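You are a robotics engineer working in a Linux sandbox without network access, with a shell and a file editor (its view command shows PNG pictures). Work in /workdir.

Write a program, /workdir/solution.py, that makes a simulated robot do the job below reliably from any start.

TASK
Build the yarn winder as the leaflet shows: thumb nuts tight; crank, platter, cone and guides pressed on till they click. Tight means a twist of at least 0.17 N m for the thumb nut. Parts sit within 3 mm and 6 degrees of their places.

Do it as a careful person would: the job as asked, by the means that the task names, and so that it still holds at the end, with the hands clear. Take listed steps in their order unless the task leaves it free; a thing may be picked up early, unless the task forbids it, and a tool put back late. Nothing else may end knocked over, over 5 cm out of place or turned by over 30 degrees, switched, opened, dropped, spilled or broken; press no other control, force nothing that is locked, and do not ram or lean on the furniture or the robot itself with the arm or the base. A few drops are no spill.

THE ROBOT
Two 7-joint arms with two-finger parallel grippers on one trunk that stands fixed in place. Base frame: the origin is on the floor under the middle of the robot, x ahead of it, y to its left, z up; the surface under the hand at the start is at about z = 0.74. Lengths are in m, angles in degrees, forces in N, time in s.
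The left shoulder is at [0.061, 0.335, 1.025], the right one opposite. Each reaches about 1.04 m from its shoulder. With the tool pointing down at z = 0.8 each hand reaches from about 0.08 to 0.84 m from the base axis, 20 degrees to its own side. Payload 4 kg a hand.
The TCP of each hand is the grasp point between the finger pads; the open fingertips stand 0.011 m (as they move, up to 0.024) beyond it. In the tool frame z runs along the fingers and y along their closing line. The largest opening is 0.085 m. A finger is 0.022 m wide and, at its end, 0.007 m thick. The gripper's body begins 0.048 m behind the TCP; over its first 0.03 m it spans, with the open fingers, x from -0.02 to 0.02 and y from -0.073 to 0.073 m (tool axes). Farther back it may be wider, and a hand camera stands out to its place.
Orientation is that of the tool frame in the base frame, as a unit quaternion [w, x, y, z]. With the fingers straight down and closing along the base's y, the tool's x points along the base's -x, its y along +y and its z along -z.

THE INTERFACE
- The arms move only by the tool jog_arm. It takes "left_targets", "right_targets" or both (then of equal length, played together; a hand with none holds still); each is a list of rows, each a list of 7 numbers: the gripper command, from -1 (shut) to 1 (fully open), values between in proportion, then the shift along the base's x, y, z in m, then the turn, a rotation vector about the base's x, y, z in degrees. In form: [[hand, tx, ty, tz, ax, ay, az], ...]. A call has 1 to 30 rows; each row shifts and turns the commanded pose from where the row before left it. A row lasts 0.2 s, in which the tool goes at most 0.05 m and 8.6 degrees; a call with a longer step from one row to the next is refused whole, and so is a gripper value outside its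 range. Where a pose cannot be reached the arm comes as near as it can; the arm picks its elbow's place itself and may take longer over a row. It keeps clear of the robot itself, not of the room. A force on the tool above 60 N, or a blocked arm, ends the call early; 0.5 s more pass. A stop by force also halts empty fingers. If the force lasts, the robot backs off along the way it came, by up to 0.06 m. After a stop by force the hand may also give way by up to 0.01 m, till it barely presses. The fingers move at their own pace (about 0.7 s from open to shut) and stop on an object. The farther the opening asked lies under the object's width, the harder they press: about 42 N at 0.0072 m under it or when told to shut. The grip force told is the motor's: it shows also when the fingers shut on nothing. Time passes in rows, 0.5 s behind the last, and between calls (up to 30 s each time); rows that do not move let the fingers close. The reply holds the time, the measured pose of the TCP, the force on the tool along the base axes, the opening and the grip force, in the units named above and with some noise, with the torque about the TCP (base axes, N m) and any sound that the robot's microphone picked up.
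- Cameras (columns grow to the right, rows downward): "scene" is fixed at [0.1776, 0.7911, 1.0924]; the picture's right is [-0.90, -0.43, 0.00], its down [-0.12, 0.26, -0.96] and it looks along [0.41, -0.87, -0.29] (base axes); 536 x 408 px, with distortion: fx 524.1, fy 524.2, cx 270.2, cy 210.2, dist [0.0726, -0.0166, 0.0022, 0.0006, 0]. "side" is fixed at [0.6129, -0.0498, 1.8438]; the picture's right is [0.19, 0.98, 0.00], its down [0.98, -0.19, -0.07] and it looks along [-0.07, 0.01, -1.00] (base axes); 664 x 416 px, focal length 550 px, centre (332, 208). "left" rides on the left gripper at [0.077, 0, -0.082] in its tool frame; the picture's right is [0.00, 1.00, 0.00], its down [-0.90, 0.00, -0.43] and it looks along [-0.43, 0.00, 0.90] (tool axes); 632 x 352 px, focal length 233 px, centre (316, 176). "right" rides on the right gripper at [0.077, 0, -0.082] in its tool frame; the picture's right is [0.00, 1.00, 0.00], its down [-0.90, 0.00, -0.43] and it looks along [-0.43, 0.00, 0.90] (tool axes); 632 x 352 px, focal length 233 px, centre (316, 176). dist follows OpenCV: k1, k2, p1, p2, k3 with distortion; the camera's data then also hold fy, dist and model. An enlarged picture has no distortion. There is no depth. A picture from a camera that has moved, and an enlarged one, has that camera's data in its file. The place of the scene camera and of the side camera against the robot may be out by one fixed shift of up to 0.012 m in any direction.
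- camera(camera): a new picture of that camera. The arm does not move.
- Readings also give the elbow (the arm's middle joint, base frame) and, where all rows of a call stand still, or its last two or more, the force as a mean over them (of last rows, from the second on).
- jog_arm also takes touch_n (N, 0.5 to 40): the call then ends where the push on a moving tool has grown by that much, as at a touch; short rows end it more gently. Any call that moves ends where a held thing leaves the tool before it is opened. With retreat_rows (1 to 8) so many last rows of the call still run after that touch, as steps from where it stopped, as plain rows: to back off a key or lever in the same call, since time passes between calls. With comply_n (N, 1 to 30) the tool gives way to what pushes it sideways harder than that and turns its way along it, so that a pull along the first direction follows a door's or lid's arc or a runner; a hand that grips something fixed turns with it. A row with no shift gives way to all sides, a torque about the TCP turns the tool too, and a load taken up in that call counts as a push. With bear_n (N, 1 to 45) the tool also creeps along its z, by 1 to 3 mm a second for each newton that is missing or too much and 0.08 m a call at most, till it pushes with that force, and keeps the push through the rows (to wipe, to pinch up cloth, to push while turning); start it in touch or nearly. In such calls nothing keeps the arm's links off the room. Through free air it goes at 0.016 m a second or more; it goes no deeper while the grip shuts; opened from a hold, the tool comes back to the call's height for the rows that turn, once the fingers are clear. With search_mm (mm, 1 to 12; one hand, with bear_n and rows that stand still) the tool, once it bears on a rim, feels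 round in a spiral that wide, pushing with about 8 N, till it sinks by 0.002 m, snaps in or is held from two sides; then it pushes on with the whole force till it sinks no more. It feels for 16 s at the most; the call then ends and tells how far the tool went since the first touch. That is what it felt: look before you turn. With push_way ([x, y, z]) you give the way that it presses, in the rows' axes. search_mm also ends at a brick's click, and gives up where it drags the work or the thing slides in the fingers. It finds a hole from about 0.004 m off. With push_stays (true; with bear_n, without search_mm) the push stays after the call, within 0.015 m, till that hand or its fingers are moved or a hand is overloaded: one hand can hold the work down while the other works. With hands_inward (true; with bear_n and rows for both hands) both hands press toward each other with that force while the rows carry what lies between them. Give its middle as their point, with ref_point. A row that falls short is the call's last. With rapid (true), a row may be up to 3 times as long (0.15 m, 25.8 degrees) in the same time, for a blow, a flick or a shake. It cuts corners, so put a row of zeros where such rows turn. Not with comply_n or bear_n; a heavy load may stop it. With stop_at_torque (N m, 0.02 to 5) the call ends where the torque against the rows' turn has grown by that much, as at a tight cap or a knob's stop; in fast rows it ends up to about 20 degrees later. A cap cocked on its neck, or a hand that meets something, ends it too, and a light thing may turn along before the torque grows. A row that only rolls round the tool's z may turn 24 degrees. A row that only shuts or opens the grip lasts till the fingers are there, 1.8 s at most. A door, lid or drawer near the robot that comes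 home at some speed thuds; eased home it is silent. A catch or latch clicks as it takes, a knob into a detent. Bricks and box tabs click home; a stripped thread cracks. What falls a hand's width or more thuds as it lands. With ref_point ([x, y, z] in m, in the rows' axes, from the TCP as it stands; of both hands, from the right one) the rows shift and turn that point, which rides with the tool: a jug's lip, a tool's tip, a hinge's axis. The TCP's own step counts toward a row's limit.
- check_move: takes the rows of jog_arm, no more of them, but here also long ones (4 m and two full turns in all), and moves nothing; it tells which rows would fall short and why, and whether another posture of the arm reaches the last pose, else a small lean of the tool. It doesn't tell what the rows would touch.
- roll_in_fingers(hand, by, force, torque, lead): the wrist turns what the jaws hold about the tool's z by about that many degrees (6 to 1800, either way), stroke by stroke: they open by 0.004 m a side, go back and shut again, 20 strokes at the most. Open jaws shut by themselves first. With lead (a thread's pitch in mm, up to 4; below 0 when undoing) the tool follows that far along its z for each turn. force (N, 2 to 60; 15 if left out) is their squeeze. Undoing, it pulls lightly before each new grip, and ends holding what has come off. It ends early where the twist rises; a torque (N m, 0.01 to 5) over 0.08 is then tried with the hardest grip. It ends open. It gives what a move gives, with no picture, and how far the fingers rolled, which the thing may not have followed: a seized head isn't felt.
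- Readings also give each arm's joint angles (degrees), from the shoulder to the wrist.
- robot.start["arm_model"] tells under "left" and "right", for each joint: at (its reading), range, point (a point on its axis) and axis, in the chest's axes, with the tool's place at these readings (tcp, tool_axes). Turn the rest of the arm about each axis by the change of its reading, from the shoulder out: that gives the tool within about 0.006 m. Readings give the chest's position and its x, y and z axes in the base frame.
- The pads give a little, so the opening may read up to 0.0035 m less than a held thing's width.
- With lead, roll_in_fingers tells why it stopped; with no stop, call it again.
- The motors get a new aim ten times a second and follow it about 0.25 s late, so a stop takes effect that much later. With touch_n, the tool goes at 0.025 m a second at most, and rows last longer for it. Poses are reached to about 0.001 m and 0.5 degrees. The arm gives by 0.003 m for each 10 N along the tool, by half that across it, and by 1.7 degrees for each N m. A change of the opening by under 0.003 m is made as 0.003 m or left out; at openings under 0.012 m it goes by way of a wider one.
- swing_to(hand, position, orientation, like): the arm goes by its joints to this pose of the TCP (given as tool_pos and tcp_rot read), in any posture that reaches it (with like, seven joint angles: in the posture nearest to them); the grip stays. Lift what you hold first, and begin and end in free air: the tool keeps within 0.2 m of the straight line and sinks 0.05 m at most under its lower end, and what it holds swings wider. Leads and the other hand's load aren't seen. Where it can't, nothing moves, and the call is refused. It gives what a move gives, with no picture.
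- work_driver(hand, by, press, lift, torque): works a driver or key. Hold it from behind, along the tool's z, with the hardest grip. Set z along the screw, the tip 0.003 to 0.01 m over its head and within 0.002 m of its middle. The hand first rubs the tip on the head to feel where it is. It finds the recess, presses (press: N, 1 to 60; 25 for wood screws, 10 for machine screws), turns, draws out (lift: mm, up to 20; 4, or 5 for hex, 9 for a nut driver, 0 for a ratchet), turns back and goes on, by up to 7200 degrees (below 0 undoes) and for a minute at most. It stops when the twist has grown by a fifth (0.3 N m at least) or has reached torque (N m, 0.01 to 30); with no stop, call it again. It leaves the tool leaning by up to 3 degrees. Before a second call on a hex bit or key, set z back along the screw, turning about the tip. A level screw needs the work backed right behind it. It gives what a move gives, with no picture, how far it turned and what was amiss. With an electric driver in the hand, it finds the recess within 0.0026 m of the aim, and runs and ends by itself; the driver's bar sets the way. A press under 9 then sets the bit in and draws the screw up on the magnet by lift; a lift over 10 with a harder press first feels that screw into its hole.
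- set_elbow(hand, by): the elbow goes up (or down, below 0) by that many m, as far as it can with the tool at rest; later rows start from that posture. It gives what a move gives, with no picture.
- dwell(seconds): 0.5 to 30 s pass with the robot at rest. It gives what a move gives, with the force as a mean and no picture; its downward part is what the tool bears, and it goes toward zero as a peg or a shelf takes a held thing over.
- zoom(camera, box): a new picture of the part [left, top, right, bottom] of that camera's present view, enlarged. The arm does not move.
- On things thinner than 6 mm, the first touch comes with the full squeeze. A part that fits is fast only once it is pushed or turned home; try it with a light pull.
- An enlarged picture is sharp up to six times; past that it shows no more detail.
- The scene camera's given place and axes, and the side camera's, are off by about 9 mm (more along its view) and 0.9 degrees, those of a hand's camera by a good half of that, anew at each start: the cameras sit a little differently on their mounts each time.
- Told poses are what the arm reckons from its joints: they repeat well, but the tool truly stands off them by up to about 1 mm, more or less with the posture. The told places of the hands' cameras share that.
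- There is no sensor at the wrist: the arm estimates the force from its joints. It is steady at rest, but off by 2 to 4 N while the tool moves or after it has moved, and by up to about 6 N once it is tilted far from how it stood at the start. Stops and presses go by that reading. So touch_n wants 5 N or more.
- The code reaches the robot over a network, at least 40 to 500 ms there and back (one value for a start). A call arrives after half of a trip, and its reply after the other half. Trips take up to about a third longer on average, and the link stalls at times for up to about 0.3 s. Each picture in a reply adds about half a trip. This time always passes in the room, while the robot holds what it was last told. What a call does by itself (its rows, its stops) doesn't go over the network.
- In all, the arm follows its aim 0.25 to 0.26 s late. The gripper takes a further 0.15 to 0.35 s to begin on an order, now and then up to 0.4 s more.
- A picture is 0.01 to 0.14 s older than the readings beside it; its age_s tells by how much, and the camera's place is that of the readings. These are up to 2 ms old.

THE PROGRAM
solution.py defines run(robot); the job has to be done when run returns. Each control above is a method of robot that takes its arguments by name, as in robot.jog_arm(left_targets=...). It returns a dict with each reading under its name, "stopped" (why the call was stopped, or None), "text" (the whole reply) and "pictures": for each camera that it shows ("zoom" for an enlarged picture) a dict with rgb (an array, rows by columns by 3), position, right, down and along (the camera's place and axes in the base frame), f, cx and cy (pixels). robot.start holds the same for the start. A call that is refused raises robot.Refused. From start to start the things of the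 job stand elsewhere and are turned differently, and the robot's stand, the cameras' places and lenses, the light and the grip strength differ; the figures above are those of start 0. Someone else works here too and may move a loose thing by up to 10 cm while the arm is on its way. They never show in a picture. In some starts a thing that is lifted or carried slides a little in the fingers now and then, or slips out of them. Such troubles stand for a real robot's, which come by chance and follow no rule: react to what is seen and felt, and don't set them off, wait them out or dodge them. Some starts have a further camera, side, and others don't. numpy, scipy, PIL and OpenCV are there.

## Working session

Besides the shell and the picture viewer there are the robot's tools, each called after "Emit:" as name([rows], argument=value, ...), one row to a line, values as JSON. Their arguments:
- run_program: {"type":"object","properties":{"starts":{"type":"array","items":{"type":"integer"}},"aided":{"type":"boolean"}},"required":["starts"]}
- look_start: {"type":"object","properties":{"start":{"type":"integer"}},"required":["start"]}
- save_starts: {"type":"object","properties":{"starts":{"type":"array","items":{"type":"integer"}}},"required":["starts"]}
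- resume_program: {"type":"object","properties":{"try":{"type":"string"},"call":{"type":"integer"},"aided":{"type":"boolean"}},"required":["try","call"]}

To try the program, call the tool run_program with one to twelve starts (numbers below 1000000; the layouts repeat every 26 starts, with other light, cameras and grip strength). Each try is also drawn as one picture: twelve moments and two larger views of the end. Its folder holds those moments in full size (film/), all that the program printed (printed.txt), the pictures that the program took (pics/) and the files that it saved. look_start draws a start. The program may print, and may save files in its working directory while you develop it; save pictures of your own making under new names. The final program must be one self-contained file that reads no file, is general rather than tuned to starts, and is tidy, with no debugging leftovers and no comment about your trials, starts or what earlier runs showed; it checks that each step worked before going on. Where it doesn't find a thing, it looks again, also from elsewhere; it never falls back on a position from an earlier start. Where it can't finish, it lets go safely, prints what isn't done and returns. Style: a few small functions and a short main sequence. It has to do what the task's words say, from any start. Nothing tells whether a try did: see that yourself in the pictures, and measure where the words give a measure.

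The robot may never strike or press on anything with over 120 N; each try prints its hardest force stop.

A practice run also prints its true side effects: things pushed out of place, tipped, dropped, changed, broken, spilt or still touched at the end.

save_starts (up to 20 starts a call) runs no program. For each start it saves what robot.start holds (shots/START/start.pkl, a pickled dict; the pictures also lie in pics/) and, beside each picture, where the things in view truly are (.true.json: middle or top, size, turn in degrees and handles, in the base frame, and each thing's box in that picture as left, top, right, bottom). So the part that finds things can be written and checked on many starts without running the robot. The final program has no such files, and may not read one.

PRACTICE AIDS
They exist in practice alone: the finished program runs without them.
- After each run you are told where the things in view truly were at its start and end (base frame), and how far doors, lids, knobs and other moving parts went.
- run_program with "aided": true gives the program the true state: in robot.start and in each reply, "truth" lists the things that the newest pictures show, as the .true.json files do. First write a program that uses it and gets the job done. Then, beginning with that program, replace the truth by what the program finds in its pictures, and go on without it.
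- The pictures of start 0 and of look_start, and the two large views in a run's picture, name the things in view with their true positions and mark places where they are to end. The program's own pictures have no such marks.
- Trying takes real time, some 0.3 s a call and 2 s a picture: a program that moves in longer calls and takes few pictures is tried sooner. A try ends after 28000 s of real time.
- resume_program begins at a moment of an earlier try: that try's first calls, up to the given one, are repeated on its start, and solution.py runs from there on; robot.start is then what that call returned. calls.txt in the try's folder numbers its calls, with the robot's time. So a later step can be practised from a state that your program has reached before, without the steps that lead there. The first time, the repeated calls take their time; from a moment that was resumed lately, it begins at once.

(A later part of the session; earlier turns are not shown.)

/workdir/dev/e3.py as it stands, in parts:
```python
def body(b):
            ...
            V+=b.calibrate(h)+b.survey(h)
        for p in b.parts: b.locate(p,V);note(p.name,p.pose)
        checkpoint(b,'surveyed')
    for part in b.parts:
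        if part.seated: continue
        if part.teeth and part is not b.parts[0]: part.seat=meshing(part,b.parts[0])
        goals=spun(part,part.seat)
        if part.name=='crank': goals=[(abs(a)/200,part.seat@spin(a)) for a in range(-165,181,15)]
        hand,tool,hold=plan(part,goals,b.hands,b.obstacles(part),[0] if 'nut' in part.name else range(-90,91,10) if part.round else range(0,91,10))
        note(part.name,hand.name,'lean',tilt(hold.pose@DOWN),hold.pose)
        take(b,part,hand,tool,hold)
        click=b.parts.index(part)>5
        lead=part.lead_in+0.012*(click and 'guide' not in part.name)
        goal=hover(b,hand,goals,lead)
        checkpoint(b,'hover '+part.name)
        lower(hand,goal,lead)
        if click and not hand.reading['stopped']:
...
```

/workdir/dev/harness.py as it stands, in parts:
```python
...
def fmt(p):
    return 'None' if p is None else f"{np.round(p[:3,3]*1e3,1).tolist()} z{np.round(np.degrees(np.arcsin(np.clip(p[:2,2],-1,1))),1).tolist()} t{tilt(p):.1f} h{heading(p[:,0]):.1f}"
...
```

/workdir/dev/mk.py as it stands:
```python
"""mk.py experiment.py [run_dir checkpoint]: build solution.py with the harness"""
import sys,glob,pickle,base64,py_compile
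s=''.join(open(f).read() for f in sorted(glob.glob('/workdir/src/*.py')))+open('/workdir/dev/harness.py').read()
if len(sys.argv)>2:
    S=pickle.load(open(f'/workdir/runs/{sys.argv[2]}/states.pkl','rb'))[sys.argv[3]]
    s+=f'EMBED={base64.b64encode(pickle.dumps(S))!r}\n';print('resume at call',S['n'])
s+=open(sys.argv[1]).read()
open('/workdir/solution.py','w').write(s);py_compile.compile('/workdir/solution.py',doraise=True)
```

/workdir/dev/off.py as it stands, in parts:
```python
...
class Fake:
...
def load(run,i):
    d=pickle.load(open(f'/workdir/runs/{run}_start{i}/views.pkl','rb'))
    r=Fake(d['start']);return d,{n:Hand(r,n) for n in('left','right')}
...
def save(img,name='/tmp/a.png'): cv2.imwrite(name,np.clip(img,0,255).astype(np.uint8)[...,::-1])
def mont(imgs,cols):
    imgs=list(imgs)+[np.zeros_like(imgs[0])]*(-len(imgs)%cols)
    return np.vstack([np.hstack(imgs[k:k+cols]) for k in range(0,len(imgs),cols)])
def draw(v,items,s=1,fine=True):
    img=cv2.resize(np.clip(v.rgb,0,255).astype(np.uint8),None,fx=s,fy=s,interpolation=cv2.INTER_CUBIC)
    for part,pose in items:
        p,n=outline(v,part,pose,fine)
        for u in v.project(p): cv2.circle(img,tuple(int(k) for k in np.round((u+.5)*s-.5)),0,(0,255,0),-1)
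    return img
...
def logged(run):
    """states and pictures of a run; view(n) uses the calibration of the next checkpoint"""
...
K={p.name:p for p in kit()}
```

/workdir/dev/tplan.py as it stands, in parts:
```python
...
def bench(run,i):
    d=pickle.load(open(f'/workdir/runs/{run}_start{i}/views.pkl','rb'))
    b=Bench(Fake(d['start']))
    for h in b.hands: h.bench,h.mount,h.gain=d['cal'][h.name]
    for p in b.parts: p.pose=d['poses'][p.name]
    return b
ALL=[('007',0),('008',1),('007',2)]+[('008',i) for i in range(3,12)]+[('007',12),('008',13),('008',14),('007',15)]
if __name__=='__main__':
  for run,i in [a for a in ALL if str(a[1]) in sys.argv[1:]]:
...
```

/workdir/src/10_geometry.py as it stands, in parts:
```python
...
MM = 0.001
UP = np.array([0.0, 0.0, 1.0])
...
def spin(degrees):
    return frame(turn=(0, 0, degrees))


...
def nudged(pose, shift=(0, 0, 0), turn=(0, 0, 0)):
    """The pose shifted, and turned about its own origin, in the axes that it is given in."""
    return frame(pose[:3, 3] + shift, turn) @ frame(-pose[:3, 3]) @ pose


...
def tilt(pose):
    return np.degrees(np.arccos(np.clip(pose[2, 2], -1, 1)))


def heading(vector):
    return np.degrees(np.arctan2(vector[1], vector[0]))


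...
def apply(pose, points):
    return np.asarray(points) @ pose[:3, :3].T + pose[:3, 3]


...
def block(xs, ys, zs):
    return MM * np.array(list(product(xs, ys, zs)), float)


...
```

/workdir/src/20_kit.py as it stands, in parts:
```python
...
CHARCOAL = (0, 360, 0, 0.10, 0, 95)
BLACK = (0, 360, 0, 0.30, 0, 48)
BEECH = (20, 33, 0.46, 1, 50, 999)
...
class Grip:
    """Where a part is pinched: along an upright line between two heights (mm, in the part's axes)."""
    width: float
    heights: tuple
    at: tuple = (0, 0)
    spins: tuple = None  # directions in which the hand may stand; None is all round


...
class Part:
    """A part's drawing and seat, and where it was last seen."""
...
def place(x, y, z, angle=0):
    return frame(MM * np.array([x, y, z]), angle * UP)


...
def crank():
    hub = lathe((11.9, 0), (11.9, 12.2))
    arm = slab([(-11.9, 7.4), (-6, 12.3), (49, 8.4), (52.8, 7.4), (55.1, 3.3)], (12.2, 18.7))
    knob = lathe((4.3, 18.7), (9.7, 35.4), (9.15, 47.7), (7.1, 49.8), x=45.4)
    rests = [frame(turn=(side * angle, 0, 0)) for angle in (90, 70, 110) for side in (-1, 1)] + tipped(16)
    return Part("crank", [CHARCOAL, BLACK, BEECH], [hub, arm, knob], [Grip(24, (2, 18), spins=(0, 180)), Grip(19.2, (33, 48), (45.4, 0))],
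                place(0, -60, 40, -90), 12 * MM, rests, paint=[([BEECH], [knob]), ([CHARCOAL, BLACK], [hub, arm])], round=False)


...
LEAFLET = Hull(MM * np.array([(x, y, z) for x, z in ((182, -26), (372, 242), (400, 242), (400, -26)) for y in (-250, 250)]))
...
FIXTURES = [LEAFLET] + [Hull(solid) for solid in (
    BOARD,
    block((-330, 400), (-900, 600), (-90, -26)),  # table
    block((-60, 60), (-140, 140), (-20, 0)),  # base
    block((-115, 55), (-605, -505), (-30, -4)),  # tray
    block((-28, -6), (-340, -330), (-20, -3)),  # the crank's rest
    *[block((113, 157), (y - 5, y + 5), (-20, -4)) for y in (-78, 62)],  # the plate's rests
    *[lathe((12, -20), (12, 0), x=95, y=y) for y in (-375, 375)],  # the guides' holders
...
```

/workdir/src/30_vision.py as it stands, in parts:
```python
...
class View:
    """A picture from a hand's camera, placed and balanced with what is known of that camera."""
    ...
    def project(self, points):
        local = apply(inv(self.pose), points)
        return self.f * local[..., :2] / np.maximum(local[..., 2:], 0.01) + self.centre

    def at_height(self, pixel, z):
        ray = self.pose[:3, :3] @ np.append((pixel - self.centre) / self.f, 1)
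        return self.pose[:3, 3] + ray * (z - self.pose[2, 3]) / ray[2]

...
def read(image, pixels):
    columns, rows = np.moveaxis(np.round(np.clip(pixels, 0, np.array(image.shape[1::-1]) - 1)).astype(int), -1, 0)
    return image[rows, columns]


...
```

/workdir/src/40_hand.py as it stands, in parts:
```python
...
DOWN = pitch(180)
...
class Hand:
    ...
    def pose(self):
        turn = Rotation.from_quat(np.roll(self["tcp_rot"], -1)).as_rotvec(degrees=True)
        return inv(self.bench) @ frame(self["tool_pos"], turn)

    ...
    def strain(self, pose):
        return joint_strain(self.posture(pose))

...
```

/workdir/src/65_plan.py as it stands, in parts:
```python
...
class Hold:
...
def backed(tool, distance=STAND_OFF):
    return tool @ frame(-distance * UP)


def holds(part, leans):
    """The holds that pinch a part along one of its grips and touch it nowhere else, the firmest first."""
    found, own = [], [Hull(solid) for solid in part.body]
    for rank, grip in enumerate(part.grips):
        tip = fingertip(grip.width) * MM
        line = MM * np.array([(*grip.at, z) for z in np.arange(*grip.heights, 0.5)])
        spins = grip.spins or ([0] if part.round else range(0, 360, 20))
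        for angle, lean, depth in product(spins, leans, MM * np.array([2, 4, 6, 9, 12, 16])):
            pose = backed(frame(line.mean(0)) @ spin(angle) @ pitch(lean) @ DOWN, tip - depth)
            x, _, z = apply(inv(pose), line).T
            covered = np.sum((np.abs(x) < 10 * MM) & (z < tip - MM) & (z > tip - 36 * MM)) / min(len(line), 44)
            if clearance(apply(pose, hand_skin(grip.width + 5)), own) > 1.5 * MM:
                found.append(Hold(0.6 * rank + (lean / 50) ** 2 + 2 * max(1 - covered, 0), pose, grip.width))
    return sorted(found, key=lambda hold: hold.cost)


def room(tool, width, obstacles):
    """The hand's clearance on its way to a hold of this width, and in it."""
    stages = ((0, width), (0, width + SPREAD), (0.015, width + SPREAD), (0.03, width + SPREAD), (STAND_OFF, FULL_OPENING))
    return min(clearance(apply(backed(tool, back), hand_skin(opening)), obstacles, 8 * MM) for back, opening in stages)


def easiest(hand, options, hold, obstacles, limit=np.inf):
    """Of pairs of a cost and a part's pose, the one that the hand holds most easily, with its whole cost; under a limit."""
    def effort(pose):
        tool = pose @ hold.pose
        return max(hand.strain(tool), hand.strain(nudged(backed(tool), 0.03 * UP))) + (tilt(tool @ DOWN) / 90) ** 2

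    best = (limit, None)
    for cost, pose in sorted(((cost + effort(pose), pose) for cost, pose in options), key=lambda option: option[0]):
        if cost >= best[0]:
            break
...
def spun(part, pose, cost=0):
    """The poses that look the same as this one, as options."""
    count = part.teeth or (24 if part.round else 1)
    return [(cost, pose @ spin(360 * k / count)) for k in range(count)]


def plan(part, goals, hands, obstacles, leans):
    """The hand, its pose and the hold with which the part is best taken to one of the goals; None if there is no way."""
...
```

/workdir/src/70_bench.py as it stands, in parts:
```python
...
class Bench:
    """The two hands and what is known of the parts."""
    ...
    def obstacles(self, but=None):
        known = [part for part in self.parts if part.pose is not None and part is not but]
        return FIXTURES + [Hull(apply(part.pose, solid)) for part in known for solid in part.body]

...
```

```bash
cd /workdir && for i in 1 3 12; do echo "--- $i"; grep -v "^  File\|^    [a-z]\|Traceback" runs/011_start$i/log.txt | tail -17 | cut -c1-300; done; grep -h roll_in runs/011_start[13]/log.txt | cut -c1-250
```

```text
--- 1
152 495s swing_to l  -> [-228.2, 580.4, 308.7] t0.4 h-89.9 F [-0.4, 0.1, -0.2] T [0.04, -0.08, -0.05] o85.2 g0  
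153 498s swing_to r  -> [56.9, -330.3, 73.7] t0.2 h-91.8 F [-1.4, 0.0, 1.0] T [0.11, -0.21, -0.18] o85.2 g0  
154 499s jog_arm r rows=1 g1.00 [0.0, 0.0, -10.0] [0.0, 0.0, 0.0] -> [56.3, -330.3, 64.5] t0.1 h-91.8 F [0.1, 1.5, 1.4] T [-0.26, 0.01, 0.02] o85.2 g0  
155 500s jog_arm r rows=1 g1.00 [0.0, 0.0, 0.0] [0.0, 0.0, 0.0] -> [56.2, -330.4, 64.1] t0.1 h-91.8 F [0.2, 1.6, 1.3] T [-0.28, 0.0, 0.02] o85.2 g0  
156 zoom r
   # close [55.9, -330.5, -16.1] z[-0.0, -0.0] t0.0 h178.3 [54.9, -330.1, -15.8] z[0.0, -0.0] t0.0 h174.1 0.88
157 502s jog_arm r rows=2 g-0.05 [0.0, 0.0, 0.0] [0.0, 0.0, 0.0] -> [56.3, -330.4, 64.2] t0.1 h-91.8 F [0.2, 1.5, 1.3] T [-0.26, 0.01, 0.01] o40.5 g0  
158 504s jog_arm r rows=2 g-0.05 [-1.0, 0.4, -19.8] [0.0, 0.0, -4.3] -> [55.2, -330.0, 44.3] t0.1 h-96.0 F [0.5, 1.3, 0.4] T [-0.02, -0.03, -0.15] o40.5 g0  
159 506s jog_arm r touch_n=8 rows=11 g-0.05 [-0.0, 0.0, -30.0] [0.0, 0.0, 0.0] -> [54.8, -330.0, 14.6] t0.2 h-95.8 F [-0.2, 1.1, 2.1] T [-0.09, -0.19, -0.05] o40.5 g0  
160 508s jog_arm r rows=2 g-1.00 [0.0, 0.0, 0.0] [0.0, 0.0, 0.0] -> [54.9, -329.9, 15.1] t0.1 h-95.8 F [0.4, 1.2, 2.2] T [-0.09, -0.12, -0.08] o24.8 g38  
161 510s jog_arm r rows=7 g-1.00 [0.0, 0.0, 50.0] [0.0, 0.0, 0.0] -> [54.9, -330.2, 64.9] t0.1 h-95.8 F [0.4, 0.6, -1.8] T [-0.18, -0.19, 0.02] o0.0 g28 stopped in row 7 (right hand): the held thing left the tool; the commanded pose is now the measured one 
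         ~~~~^^^
    ~~~~^^^^^^^^^^^^^^^^^^^^^^^
    ~~~~~~~~~^^^^^^^^^^^^^^^^^^^^^^^^^^^^^^^^^^^^^^^^^^^^^^^^^^^^
<run_path>.Setback: the right arm was stopped: stopped in row 7 (right hand): the held thing left the tool; the commanded pose is now the measured one

== checkpoint end 161
--- 3
173 zoom r
   # placed [-1.2, -113.8, 28.3] z[0.0, -0.0] t0.0 h-147.3 0.88
== checkpoint placed right thumb nut 173
   # crank right lean 90.0 [41.6, 21.5, 40.3] z[10.0, -80.0] t90.0 h-80.0
174 690s swing_to r  -> [-37.8, -348.2, 63.0] t6.9 h-54.3 F [0.4, 3.0, -0.3] T [-0.41, 0.11, 0.03] o85.3 g0  
175 691s jog_arm r rows=1 g1.00 [0.0, 0.0, 0.0] [0.0, 0.0, 0.0] -> [-37.3, -348.0, 62.9] t6.9 h-54.3 F [-0.1, 2.6, 0.1] T [-0.4, 0.06, 0.05] o85.3 g0  
176 zoom r
   # close [-50.3, -402.9, -4.2] z[53.8, 36.1] t92.2 h126.2 [-51.9, -404.3, -6.8] z[54.4, 35.5] t88.4 h125.5 0.85
177 693s jog_arm r rows=2 g-0.17 [0.0, 0.0, 0.0] [0.0, 0.0, 0.0] -> [-37.1, -347.8, 63.0] t6.9 h-54.3 F [-0.1, 2.5, 0.1] T [-0.39, 0.07, 0.05] o34.8 g0  
178 694s jog_arm r rows=2 g-0.17 [-5.4, -2.3, -19.5] [2.6, -2.8, -0.5] -> [-43.0, -349.8, 43.4] t7.6 h-54.3 F [-0.1, 1.9, 0.9] T [-0.38, -0.09, 0.03] o34.8 g0  
179 697s jog_arm r touch_n=8 rows=10 g-0.17 [-1.5, 3.6, -29.7] [0.0, 0.0, 0.0] -> [-44.1, -347.0, 21.8] t7.5 h-54.3 F [-1.9, 1.2, 2.3] T [-0.2, -0.32, -0.03] o34.8 g0 stopped in row 10 (right hand): TOUCH 
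180 698s jog_arm r rows=2 g-0.17 [2.3, -5.6, 41.6] [-0.1, -0.0, 0.1] -> [-42.7, -353.1, 63.7] t7.6 h-54.4 F [0.2, 2.1, 1.3] T [-0.34, 0.03, -0.13] o34.8 g0  
         ~~~~^^^
    ~~~~^^^^^^^^^^^^^^^^^^^^^^^
<run_path>.Setback: the fingers met something on their way to the crank

== checkpoint end 180
--- 12
68 zoom l
   # close [-106.2, 361.3, -16.8] z[0.0, -0.0] t0.0 h160.3 [-106.5, 361.1, -17.1] z[0.0, -0.0] t0.0 h160.5 0.98
69 156s jog_arm l rows=2 g-0.29 [0.0, 0.0, 0.0] [0.0, 0.0, 0.0] -> [-106.4, 361.4, 83.2] t0.2 h-109.5 F [-0.3, -0.3, 0.0] T [-0.1, 0.04, -0.05] o29.7 g0  
70 157s jog_arm l rows=2 g-0.29 [-0.3, -0.2, -20.3] [0.0, 0.0, 0.2] -> [-106.9, 361.6, 62.2] t0.2 h-109.5 F [-0.8, -0.3, 0.3] T [-0.05, -0.17, -0.01] o29.7 g0  
71 160s jog_arm l touch_n=8 rows=11 g-0.29 [-0.0, 0.0, -30.0] [0.0, 0.0, 0.0] -> [-106.3, 361.0, 32.9] t0.2 h-109.5 F [0.4, -0.4, 1.2] T [0.1, -0.04, 0.01] o29.7 g0  
72 162s jog_arm l rows=2 g-1.00 [0.0, 0.0, 0.0] [0.0, 0.0, 0.0] -> [-106.3, 361.0, 32.8] t0.2 h-109.5 F [0.3, -0.4, 1.2] T [0.09, -0.05, 0.0] o14.0 g48  
73 163s jog_arm l rows=6 g-1.00 [0.0, 0.0, 50.0] [0.0, 0.0, 0.0] -> [-106.5, 361.0, 83.5] t0.2 h-109.5 F [0.3, 0.0, 0.1] T [-0.05, -0.03, -0.07] o14.0 g47  
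74 zoom l
   # gauge [-0.0, 0.1, 49.9] z[-0.1, -0.1] t179.9 h180.0 [0.4, 0.1, 49.7] z[-0.3, -0.3] t179.6 h179.9 0.91
75 165s jog_arm l rows=2 g-1.00 [-0.1, -0.0, 30.9] [0.1, 0.1, -0.0] -> [-106.7, 360.9, 113.8] t0.2 h-109.5 F [-0.2, 0.7, 0.0] T [-0.19, -0.02, -0.06] o14.0 g48  
76 167s swing_to l  -> [-16.2, 214.0, 120.0] t0.3 h-114.6 F [-1.4, -3.8, 1.1] T [0.33, -0.14, -0.05] o0.0 g39 heard: thud | stopped (left hand): the held thing left the tool; the commanded pose is now the measured one ['heard']
         ~~~~^^^
    ~~~~~~~~~~~~^^^^^^^^^^^^^^^^^^^^^^^^^^^^^^^^^
    ~~~~~~~~~~^^^^^
<run_path>.Setback: the left arm was stopped: stopped (left hand): the held thing left the tool; the commanded pose is now the measured one

== checkpoint end 76
145 363s roll_in_fingers l by=1800 lead=1 torque=0.25 -> [-0.5, 79.0, 63.4] t1.5 h55.5 F [-1.5, 1.0, 0.2] T [-0.18, -0.35, -0.13] o37.6 g0 fingers rolled: 890.0 | strokes: 6 ['fingers rolled', 'strokes']
146 436s roll_in_fingers l by=1800 lead=1 torque=0.25 -> [-0.4, 79.3, 60.8] t2.2 h55.0 F [-0.4, 0.6, 0.3] T [0.02, -0.07, 0.05] o37.2 g0 fingers rolled: 900.0 | strokes: 6 ['fingers rolled', 'strokes']
147 485s roll_in_fingers l by=1800 lead=1 torque=0.25 -> [-0.6, 79.2, 60.0] t2.0 h-152.9 F [-0.8, 0.9, -0.6] T [-0.08, -0.2, -0.02] o37.2 g0 fingers rolled: 373.0 | strokes: 5 | stopped: the twist at the wrist rose to the torque asked for ['fingers r
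143 340s roll_in_fingers l by=1800 lead=1 torque=0.25 -> [-0.6, 78.8, 62.6] t1.1 h57.9 F [1.2, -1.6, 0.0] T [0.25, 0.17, -0.03] o35.9 g0 fingers rolled: 890.0 | strokes: 6 ['fingers rolled', 'strokes']
144 400s roll_in_fingers l by=1800 lead=1 torque=0.25 -> [-0.5, 78.9, 61.8] t1.0 h57.9 F [0.6, -0.1, -0.8] T [-0.12, 0.03, 0.01] o35.9 g0 fingers rolled: 720.0 | strokes: 5 ['fingers rolled', 'strokes']
145 463s roll_in_fingers l by=1800 lead=1 torque=0.25 -> [-0.7, 79.2, 61.2] t1.3 h-140.1 F [0.9, -1.1, 0.9] T [0.09, 0.11, -0.09] o35.9 g0 fingers rolled: 553.0 | strokes: 6 | stopped: the twist at the wrist rose to the torque asked for ['fingers rol
167 559s roll_in_fingers r by=1800 lead=1 torque=0.25 -> [-0.3, -113.3, 63.7] t1.4 h106.2 F [-1.1, 0.9, 0.5] T [-0.14, -0.16, 0.03] o37.3 g0 fingers rolled: 910.0 | strokes: 6 ['fingers rolled', 'strokes']
168 619s roll_in_fingers r by=1800 lead=1 torque=0.25 -> [-0.2, -113.5, 62.5] t1.3 h116.1 F [-0.5, 1.9, 0.6] T [-0.35, -0.08, 0.1] o37.3 g0 fingers rolled: 710.0 | strokes: 5 ['fingers rolled', 'strokes']
169 674s roll_in_fingers r by=1800 lead=1 torque=0.25 -> [-0.4, -113.6, 62.2] t1.1 h177.1 F [-0.9, 1.7, 1.2] T [-0.26, -0.16, -0.04] o37.3 g0 fingers rolled: 502.0 | strokes: 5 | stopped: the twist at the wrist rose to the torque asked for ['fingers 
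```

```bash
cd /workdir && cat > /tmp/t.py <<'E'
exec(open('/workdir/dev/off.py').read())
S,P,view=logged('011_start3');v=view(176);part=K['crank']
p=S['end']['P'][6][0];print(fmt(p))
im=draw(v,[(part,p)],2)
f=cv2.imread(sorted(glob.glob('/workdir/runs/011_start3/film/*'))[-1])[...,::-1];print(f.shape)
f=cv2.resize(f,(int(f.shape[1]*704/f.shape[0]),704))
save(np.hstack([im[:,200:1100],f]))
E
python3 /tmp/t.py; ls runs/011_start3/film
```

```text
[-51.9, -404.3, -6.8] z[54.4, 35.5] t88.4 h125.5
(400, 640, 3)
00_0s.png
01_20s.png
02_43s.png
03_64s.png
04_82s.png
05_135s.png
06_164s.png
07_204s.png
08_244s.png
09_340s.png
10_559s.png
11_699s.png
```

View /tmp/a.png

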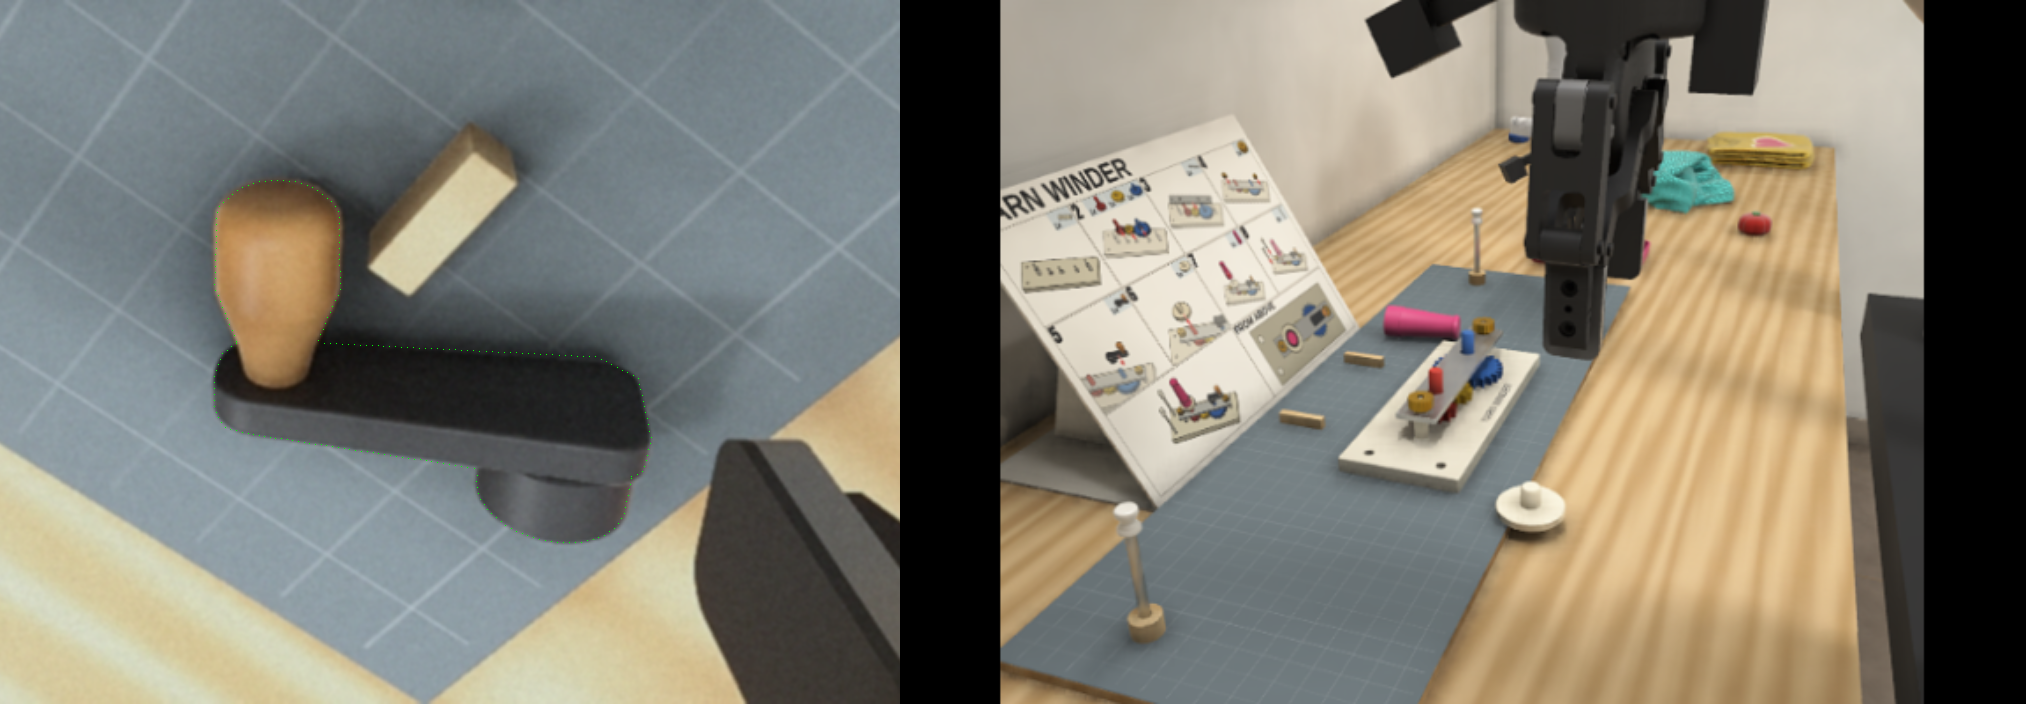

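```bash
cd /workdir && cat > /tmp/t.py <<'E'
exec(open('/workdir/dev/tplan.py').read().split("if __name__")[0])
S,P,view=logged('011_start3');v=view(176)
for u in ((370,267),(409,295),(517,183),(482,155)): print(v.at_height(np.array([(u[0]+200)/2,u[1]/2]),-0.004)*1e3)
ims=[]
for run,i in ALL:
    d=pickle.load(open(f'/workdir/runs/{run}_start{i}/views.pkl','rb'));b=bench(run,i)
    vs=[View(p,b.hands[n=='right'],85) for n,p in d['survey']]
    v=vs[-2]
    xs,ys=np.meshgrid(np.arange(-150,190,1.),np.arange(-450,-140,1.),indexing='ij')
    px=v.project(np.dstack([xs,ys,xs*0-4])*MM).astype(np.float32)
    im=cv2.remap(np.clip(v.rgb*1.2,0,255),px[...,0],px[...,1],cv2.INTER_LINEAR).astype(np.uint8)
    cv2.rectangle(im,(450-340,150-28),(450-330,150-6),(255,0,0),1);cv2.putText(im,str(i),(3,14),0,0.5,(0,255,0),1)
    ims.append(im)
save(mont(ims,6))
E
python3 /tmp/t.py
```

```text
[ -36.2544 -354.8371   -4.    ]
[ -36.3577 -362.2853   -4.    ]
[ -12.7584 -362.2839   -4.    ]
[ -12.5032 -355.7213   -4.    ]
```

View /tmp/a.png

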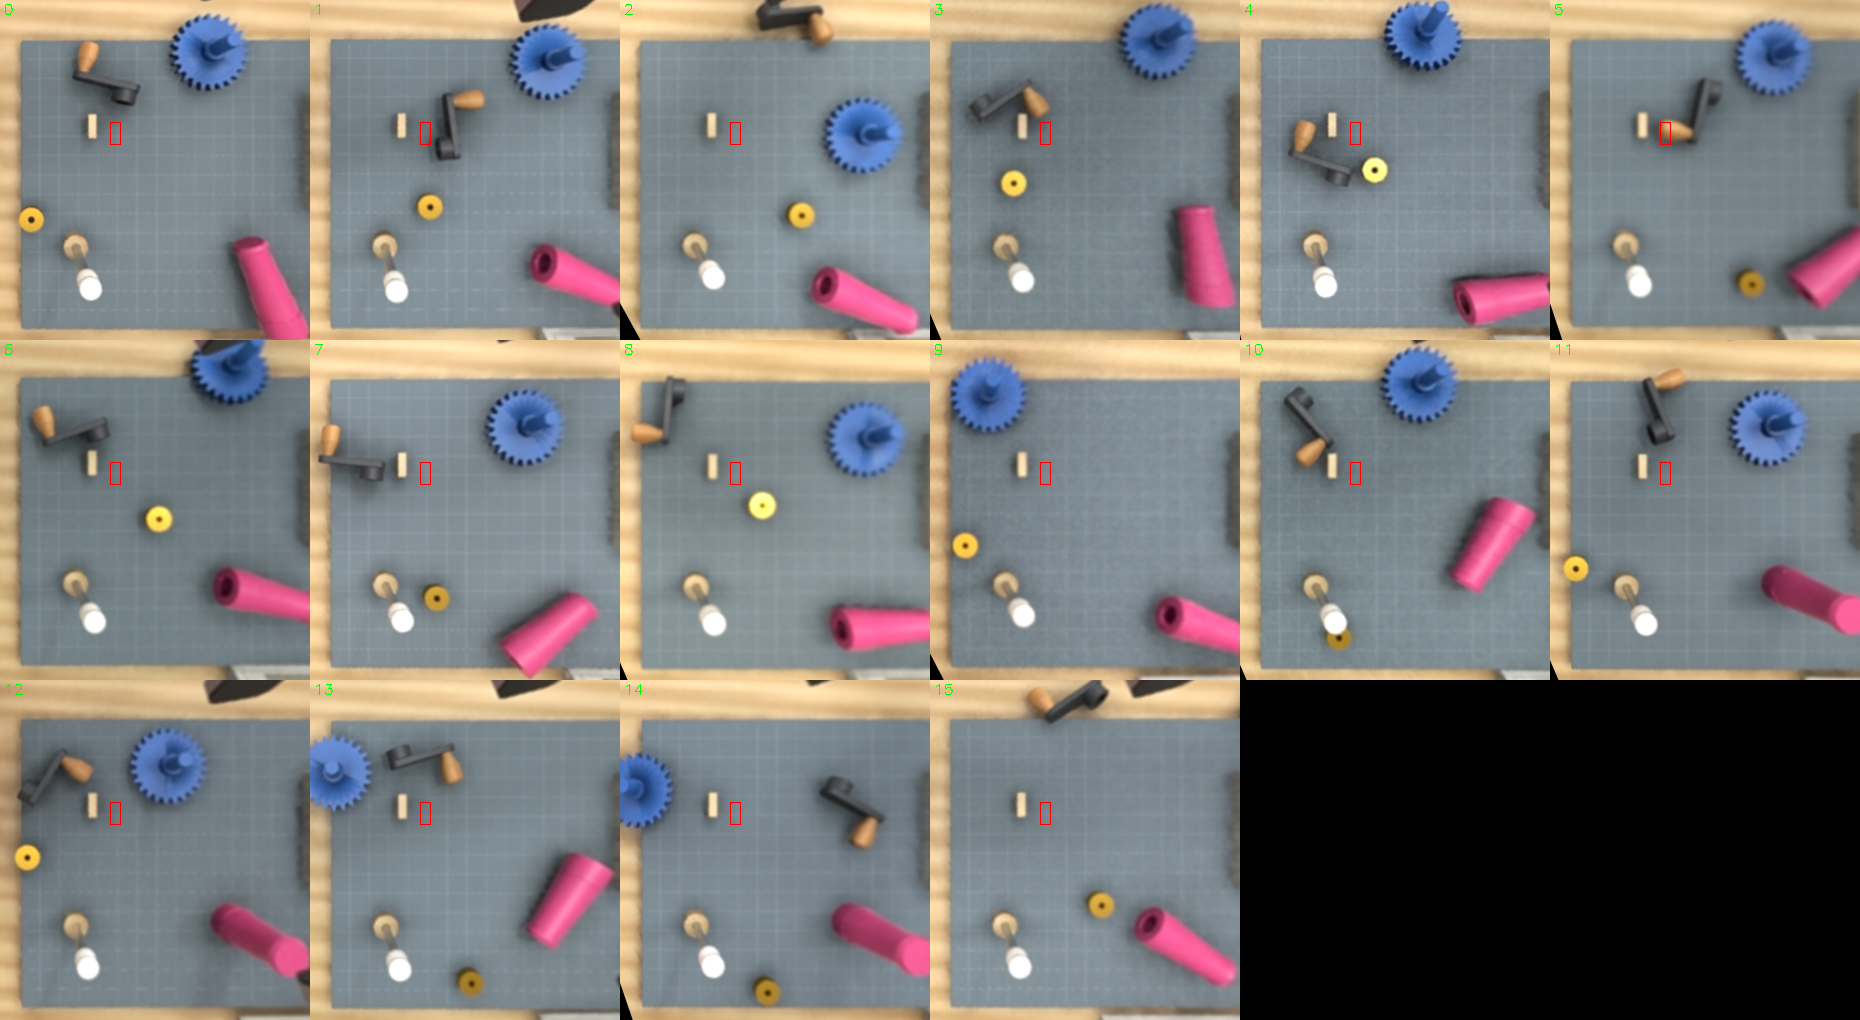

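```bash
cd /workdir && sed -i "s/block((-28, -6), (-340, -330), (-20, -3)),/block((-37, -13), (-362, -354), (-20, -4)),/" src/20_kit.py && cat > /tmp/t.py <<'E'
exec(open('/workdir/dev/tplan.py').read().split("if __name__")[0])
ims=[]
for run,i in (('008',3),('008',9)):
    d=pickle.load(open(f'/workdir/runs/{run}_start{i}/views.pkl','rb'));b=bench(run,i)
    vs=[View(p,b.hands[n=='right'],85) for n,p in d['survey']]
    for v in (vs[1],vs[5],vs[11]):
        im=cv2.resize(np.clip(v.rgb*1.2,0,255).astype(np.uint8),None,fx=1.5,fy=1.5)
        for h,c in zip(range(99),[LEAFLET]+FIXTURES[1:]):
            if h in(0,2): continue
            pts=np.array([(x,y,c.high[2]) for x,y in((c.low[0],c.low[1]),(c.low[0],c.high[1]),(c.high[0],c.high[1]),(c.high[0],c.low[1]))])
            if (apply(inv(v.pose),pts)[:,2]>0.02).all(): cv2.polylines(im,[np.int32((v.project(pts)+.5)*1.5)],True,(255,0,0),1)
        ims.append(im)
save(mont([ims[k] for k in (0,3,1,4,2,5)],2))
E
python3 /tmp/t.py
```

```text
(no output)
```

View /tmp/a.png

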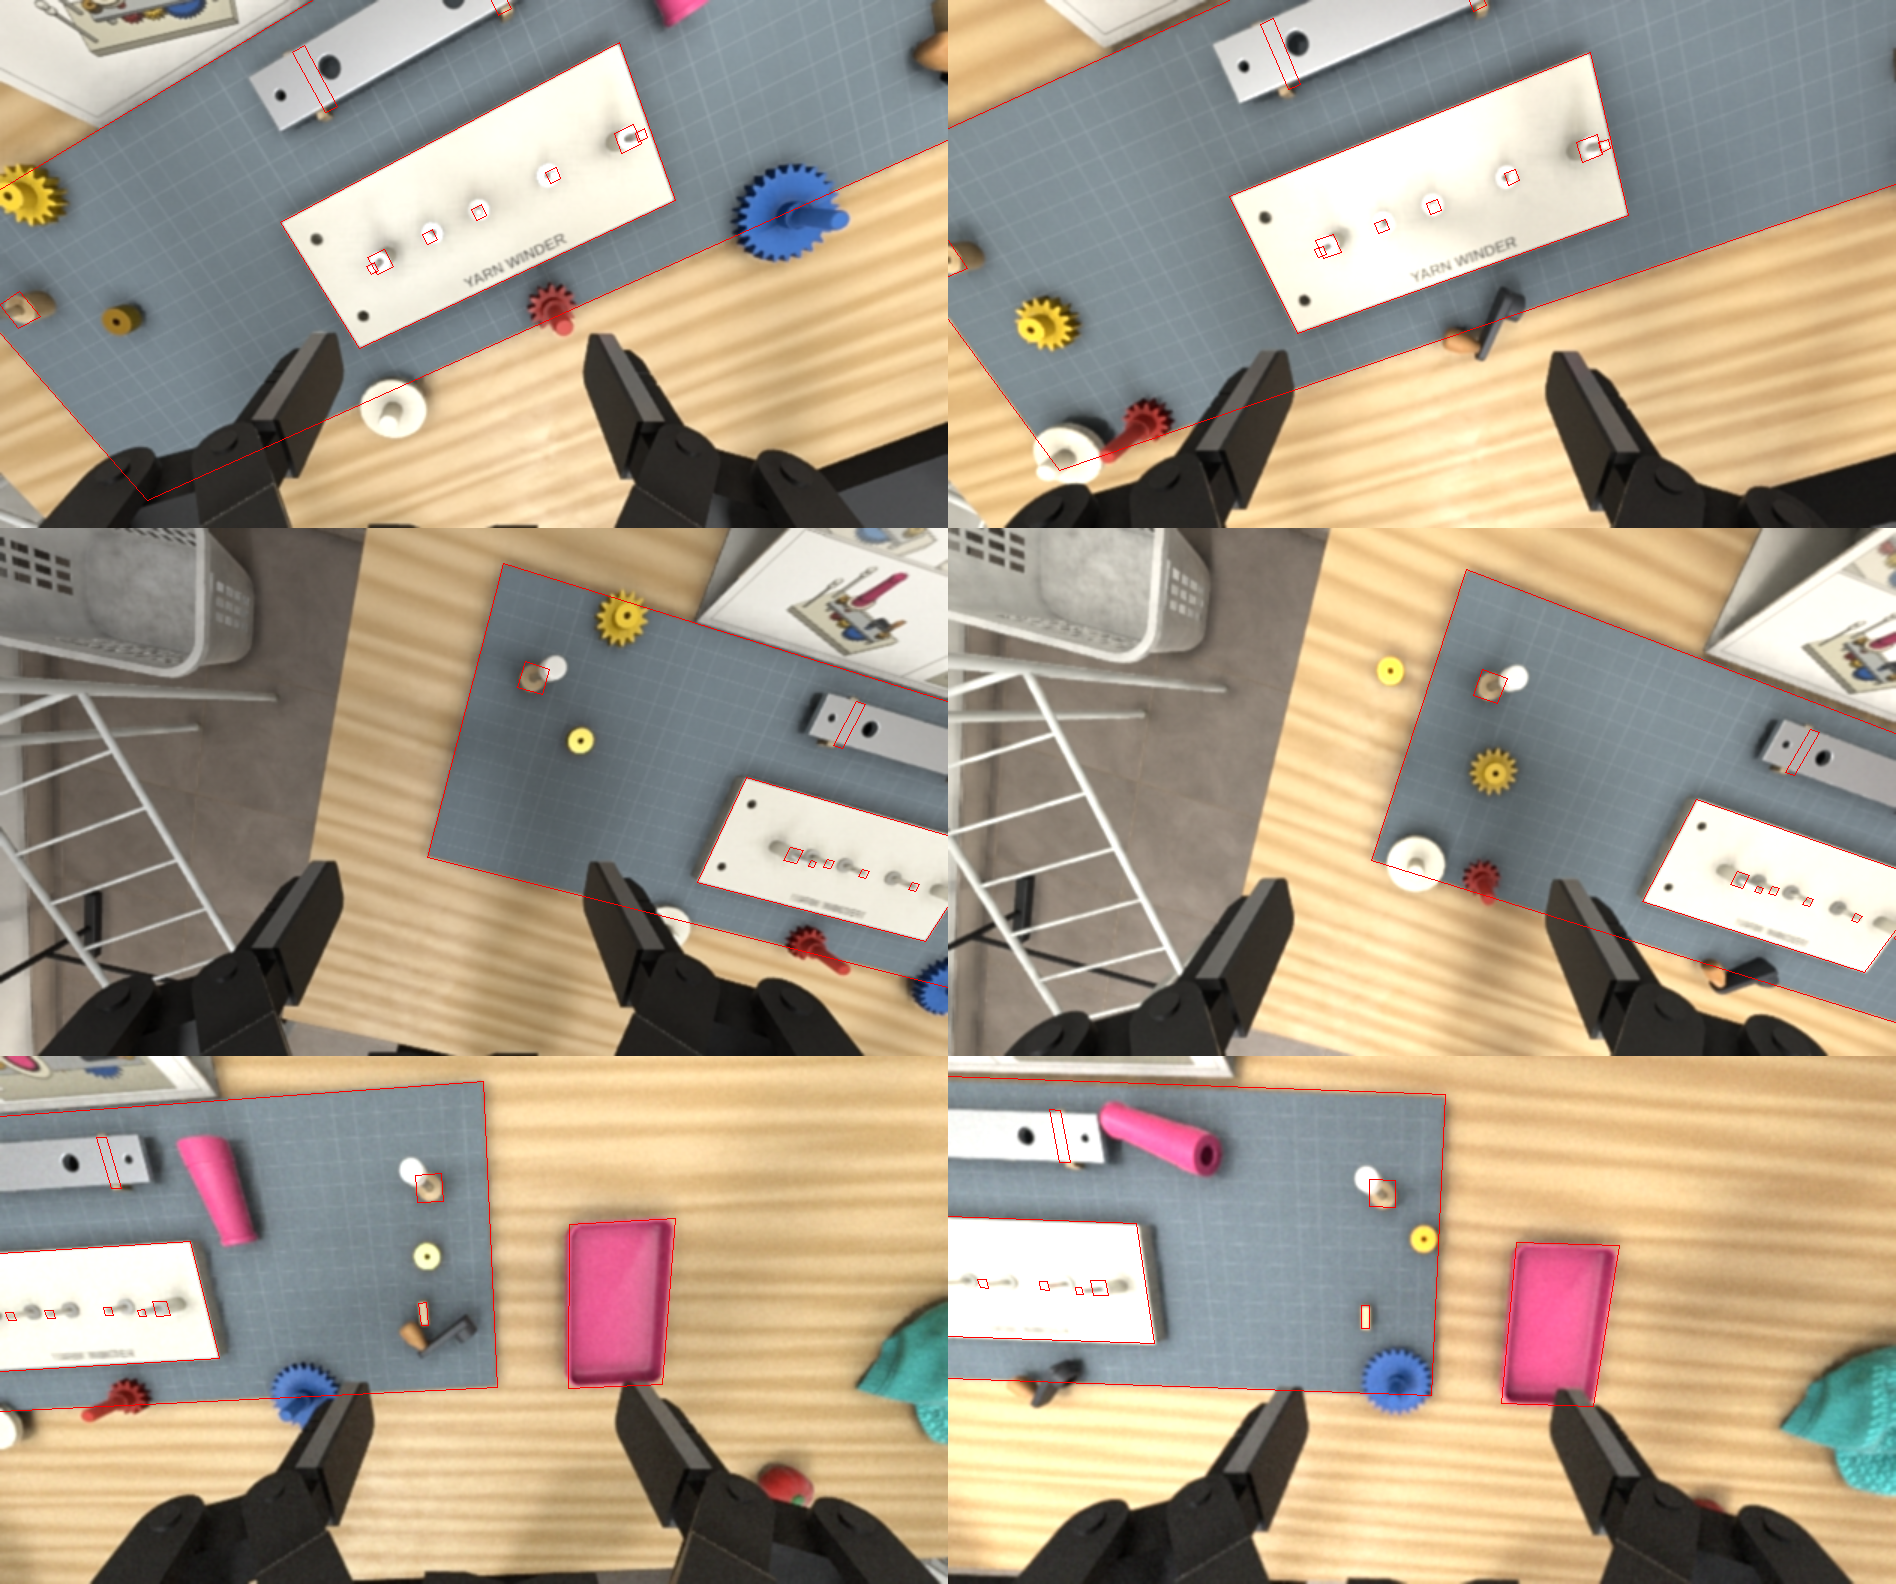

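```bash
cd /workdir && python3 - <<'E'
p='src/20_kit.py';s=open(p).read()
s=s.replace("block((113, 157), (y - 5, y + 5), (-20, -4)) for y in (-78, 62)","block((110, 160), (y - 7, y + 7), (-20, -4)) for y in (-81, 65)")
s=s.replace("""    return Part("crank", [CHARCOAL, BLACK, BEECH], [hub, arm, knob], [Grip(24, (2, 18), spins=(0, 180)), Grip(19.2, (33, 48), (45.4, 0))],
                place(0, -60, 40, -90), 12 * MM, rests, paint""","""    grips = [Grip(67, (4, 18.5), (21.6, 0), (90, 270)), Grip(24, (2, 18), spins=(0, 180)),
             Grip(19.2, (33, 48), (45.4, 0), range(0, 360, 30)), Grip(24, (0, 9), spins=(60, 90, 120, 240, 270, 300))]
    return Part("crank", [CHARCOAL, BLACK, BEECH], [hub, arm, knob], grips,
                place(0, -60, 40, -90), 12 * MM, rests, paint""")
open(p,'w').write(s)
p='src/65_plan.py';s=open(p).read()
s=s.replace("def holds(part, leans):","@cache\ndef holds(part, leans):")
s=s.replace("""        spins = grip.spins or ([0] if part.round else range(0, 360, 20))
        for angle, lean, depth in product(spins, leans,""","""        for angle, lean, depth in product(grip.spins, leans,""")
s=s.replace("""    def effort(pose):
        tool = pose @ hold.pose
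        return max(hand.strain(tool), hand.strain(nudged(backed(tool), 0.03 * UP))) + (tilt(tool @ DOWN) / 90) ** 2

    best = (limit, None)
""","""    def effort(pose):
        tool = pose @ hold.pose
        return max(hand.strain(tool), hand.strain(nudged(backed(tool), 0.03 * UP))) + (tilt(tool @ DOWN) / 90) ** 2

    best = (limit, None)
    options = [(cost, pose) for cost, pose in options if cost < limit and pose[2] @ hold.pose[:, 2] < 0.1]
""")
open(p,'w').write(s)
p='src/20_kit.py';s=open(p).read()
s=s.replace("spins: tuple = None  # directions in which the hand may stand; None is all round","spins: tuple = (0,)  # directions in which the hand may stand; a round part needs only one")
open(p,'w').write(s)
E
cat > dev/tplan.py <<'E'
exec(open('/workdir/dev/off.py').read())
def bench(run,i):
    d=pickle.load(open(f'/workdir/runs/{run}_start{i}/views.pkl','rb'))
    b=Bench(Fake(d['start']))
    for h in b.hands: h.bench,h.mount,h.gain=d['cal'][h.name]
    for p in b.parts: p.pose=d['poses'][p.name]
    return b
ALL=[('007',0),('008',1),('007',2)]+[('008',i) for i in range(3,12)]+[('007',12),('008',13),('008',14),('007',15)]
if __name__=='__main__':
  for run,i in ALL[int(sys.argv[2])::2]:
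    b=bench(run,i)
    for part in b.parts:
      if sys.argv[1] in part.name and part.pose is not None:
        t=time.time()
        leans=(0,) if 'nut' in part.name else range(-90,91,10)
        if part.name=='crank': goals=[(abs(a)/200,part.seat@spin(a)) for a in range(-165,181,15)]
        else: goals=spun(part,part.seat)
        r=plan(part,goals,b.hands,b.obstacles(part),leans)
        s=f'{i:2d} {part.name:16s} {np.round(part.pose[:3,3]*1e3)} tilt {tilt(part.pose):.0f} top {heading(part.pose[:,2]):.0f} '
        if r:
            h,tool,hold=r;c,g=easiest(h,goals,hold,b.obstacles(part))
            s+=f'{h.name} tooltilt {tilt(tool@DOWN):.0f} lean {tilt(hold.pose@DOWN):.0f} w {hold.width} cost {hold.cost:.2f} strain {h.strain(tool):.2f} room {room(tool,hold.width,b.obstacles(part))*1e3:.1f} | goal {c:.2f} h{heading(g[:,0]):.0f} dir {heading((g@hold.pose)[:,2]):.0f}'
        else: s+='NONE'
        print(s,f'{time.time()-t:.1f}s',flush=True)
      part.pose=part.seat
E
export OMP_NUM_THREADS=1; (python3 dev/tplan.py crank 0 > /tmp/p1.txt &  python3 dev/tplan.py crank 1 > /tmp/p2.txt; wait); sort -n /tmp/p1.txt /tmp/p2.txt
```

```text
 0 crank            [ -46. -330.  -10.] tilt 78 top 163 right tooltilt 9 lean 70 w 19.2 cost 3.16 strain 0.13 room 4.2 | goal 0.99 h-165 dir 105 6.2s
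 1 crank            [  -2. -322.   -4.] tilt 92 top 95 right tooltilt 22 lean 70 w 67 cost 2.58 strain 0.09 room 3.2 | goal 1.37 h-165 dir 105 10.1s
 2 crank            [-147. -299.  -16.] tilt 74 top 12 right tooltilt 15 lean 60 w 67 cost 2.20 strain 0.00 room 3.3 | goal 1.16 h-150 dir 120 4.6s
 3 crank            [ -51. -403.   -7.] tilt 90 top 35 right tooltilt 20 lean 70 w 67 cost 2.58 strain 0.00 room 2.8 | goal 1.52 h165 dir 75 4.7s
 4 crank            [  33. -354.   -4.] tilt 91 top 162 NONE 5.8s
 5 crank            [ -57. -283.   -4.] tilt 91 top -101 right tooltilt 21 lean 70 w 67 cost 1.96 strain 0.08 room 2.8 | goal 1.37 h-165 dir 105 4.2s
 6 crank            [ -51. -351.   -3.] tilt 92 top -160 right tooltilt 22 lean 70 w 67 cost 2.58 strain 0.28 room 2.9 | goal 1.37 h-165 dir 105 5.8s
 7 crank            [ -11. -390.   -3.] tilt 91 top 174 right tooltilt 21 lean 70 w 19.2 cost 3.16 strain 0.48 room 3.2 | goal 0.99 h-165 dir 105 5.0s
 8 crank            [-100. -386.   -8.] tilt 91 top -95 right tooltilt 41 lean 50 w 19.2 cost 3.00 strain 0.01 room 2.6 | goal 0.74 h-150 dir 120 4.0s
 9 crank            [-106.  -40.   -6.] tilt 90 top 52 left tooltilt 20 lean 70 w 67 cost 1.96 strain 0.01 room 3.1 | goal 1.48 h-15 dir -105 5.2s
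10 crank            [ -95. -385.   -4.] tilt 91 top -47 NONE 3.4s
11 crank            [ -55. -349.   -3.] tilt 89 top 111 right tooltilt 19 lean 70 w 67 cost 2.58 strain 0.09 room 3.0 | goal 1.37 h-165 dir 105 6.5s
12 crank            [ -37. -422.  -14.] tilt 22 top 96 right tooltilt 22 lean 0 w 19.2 cost 1.20 strain 0.01 room 7.0 | goal 0.17 h-105 dir -45 2.2s
13 crank            [ -82. -363.   -2.] tilt 89 top 18 right tooltilt 19 lean 70 w 67 cost 2.58 strain 0.00 room 3.5 | goal 1.62 h165 dir 75 3.9s
14 crank            [ -48. -230.   -5.] tilt 89 top -26 right tooltilt 19 lean 70 w 67 cost 2.58 strain 0.01 room 4.1 | goal 1.56 h165 dir 75 3.7s
15 crank            [-128. -282.  -11.] tilt 96 top -150 right tooltilt 26 lean 70 w 19.2 cost 3.16 strain 0.66 room 2.7 | goal 0.99 h-165 dir 105 3.9s
```

```bash
cd /workdir && sed -i "s/\[0\] if 'nut' in part.name else range(-90,91,10) if part.round else range(0,91,10)/(0,) if 'nut' in part.name else range(-90,91,10)/" dev/e3.py && python3 dev/mk.py dev/e3.py 011_start3 "placed right thumb nut"
```

```text
resume at call 173
```

Emit:
resume_program(try="011_start3", call=173)

```text
start 3: the program ran to its end; ended at 707 s after 11 calls; force stops 0; side effects: yw crank is still touched; picture: runs/012_start3/film.png
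truly, at the start (base frame, m): large gear middle [0.476, -0.159, 0.775], turned -151.0 degrees; idler gear middle [0.755, 0.371, 0.76], turned -121.0 degrees; small gear middle [0.486, 0.038, 0.775], turned -171.0 degrees; gear plate middle [0.723, 0.052, 0.765], turned -90.0 degrees; thumb nut middle [0.639, 0.372, 0.757], turned 59.0 degrees; yarn guide middle [0.683, 0.435, 0.803], turned -90.0 degrees; thumb nut middle [0.62, -0.307, 0.757], turned 25.0 degrees; yarn guide middle [0.683, -0.315, 0.803], turned -90.0 degrees; crank middle [0.545, -0.311, 0.761], turned 126.0 degrees; platter middle [0.46, 0.207, 0.759], turned -9.0 degrees; winding cone middle [0.688, -0.123, 0.768], turned -173.0 degrees; pink tray middle [0.558, -0.495, 0.751], turned 0.0 degrees; winder base middle [0.588, 0.06, 0.779], turned -90.0 degrees; yarn winder board middle [0.623, 0.06, 0.753], turned -90.0 degrees; yarn winder leaflet middle [0.872, 0.087, 0.873], turned -90.0 degrees
truly, at the end (base frame, m): large gear middle [0.589, 0.0, 0.793], turned -135.0 degrees; idler gear middle [0.588, 0.057, 0.778], turned -167.0 degrees; small gear middle [0.588, 0.097, 0.793], turned 180.0 degrees; gear plate middle [0.589, 0.041, 0.792], turned -90.0 degrees; thumb nut middle [0.588, 0.138, 0.802], turned -5.0 degrees; yarn guide middle [0.683, 0.435, 0.803], turned -90.0 degrees; thumb nut middle [0.588, -0.054, 0.802], turned 12.0 degrees; yarn guide middle [0.683, -0.315, 0.803], turned -90.0 degrees; crank middle [0.545, -0.312, 0.891], turned 126.0 degrees; platter middle [0.46, 0.207, 0.759], turned -9.0 degrees; winding cone middle [0.687, -0.115, 0.767], turned 103.0 degrees; pink tray middle [0.558, -0.495, 0.751], turned 0.0 degrees; winder base middle [0.588, 0.06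, 0.779], turned -90.0 degrees; yarn winder board middle [0.623, 0.06, 0.753], turned -90.0 degrees
FAILED Setback('swing_to was refused: it found no way there; nothing moved')
```

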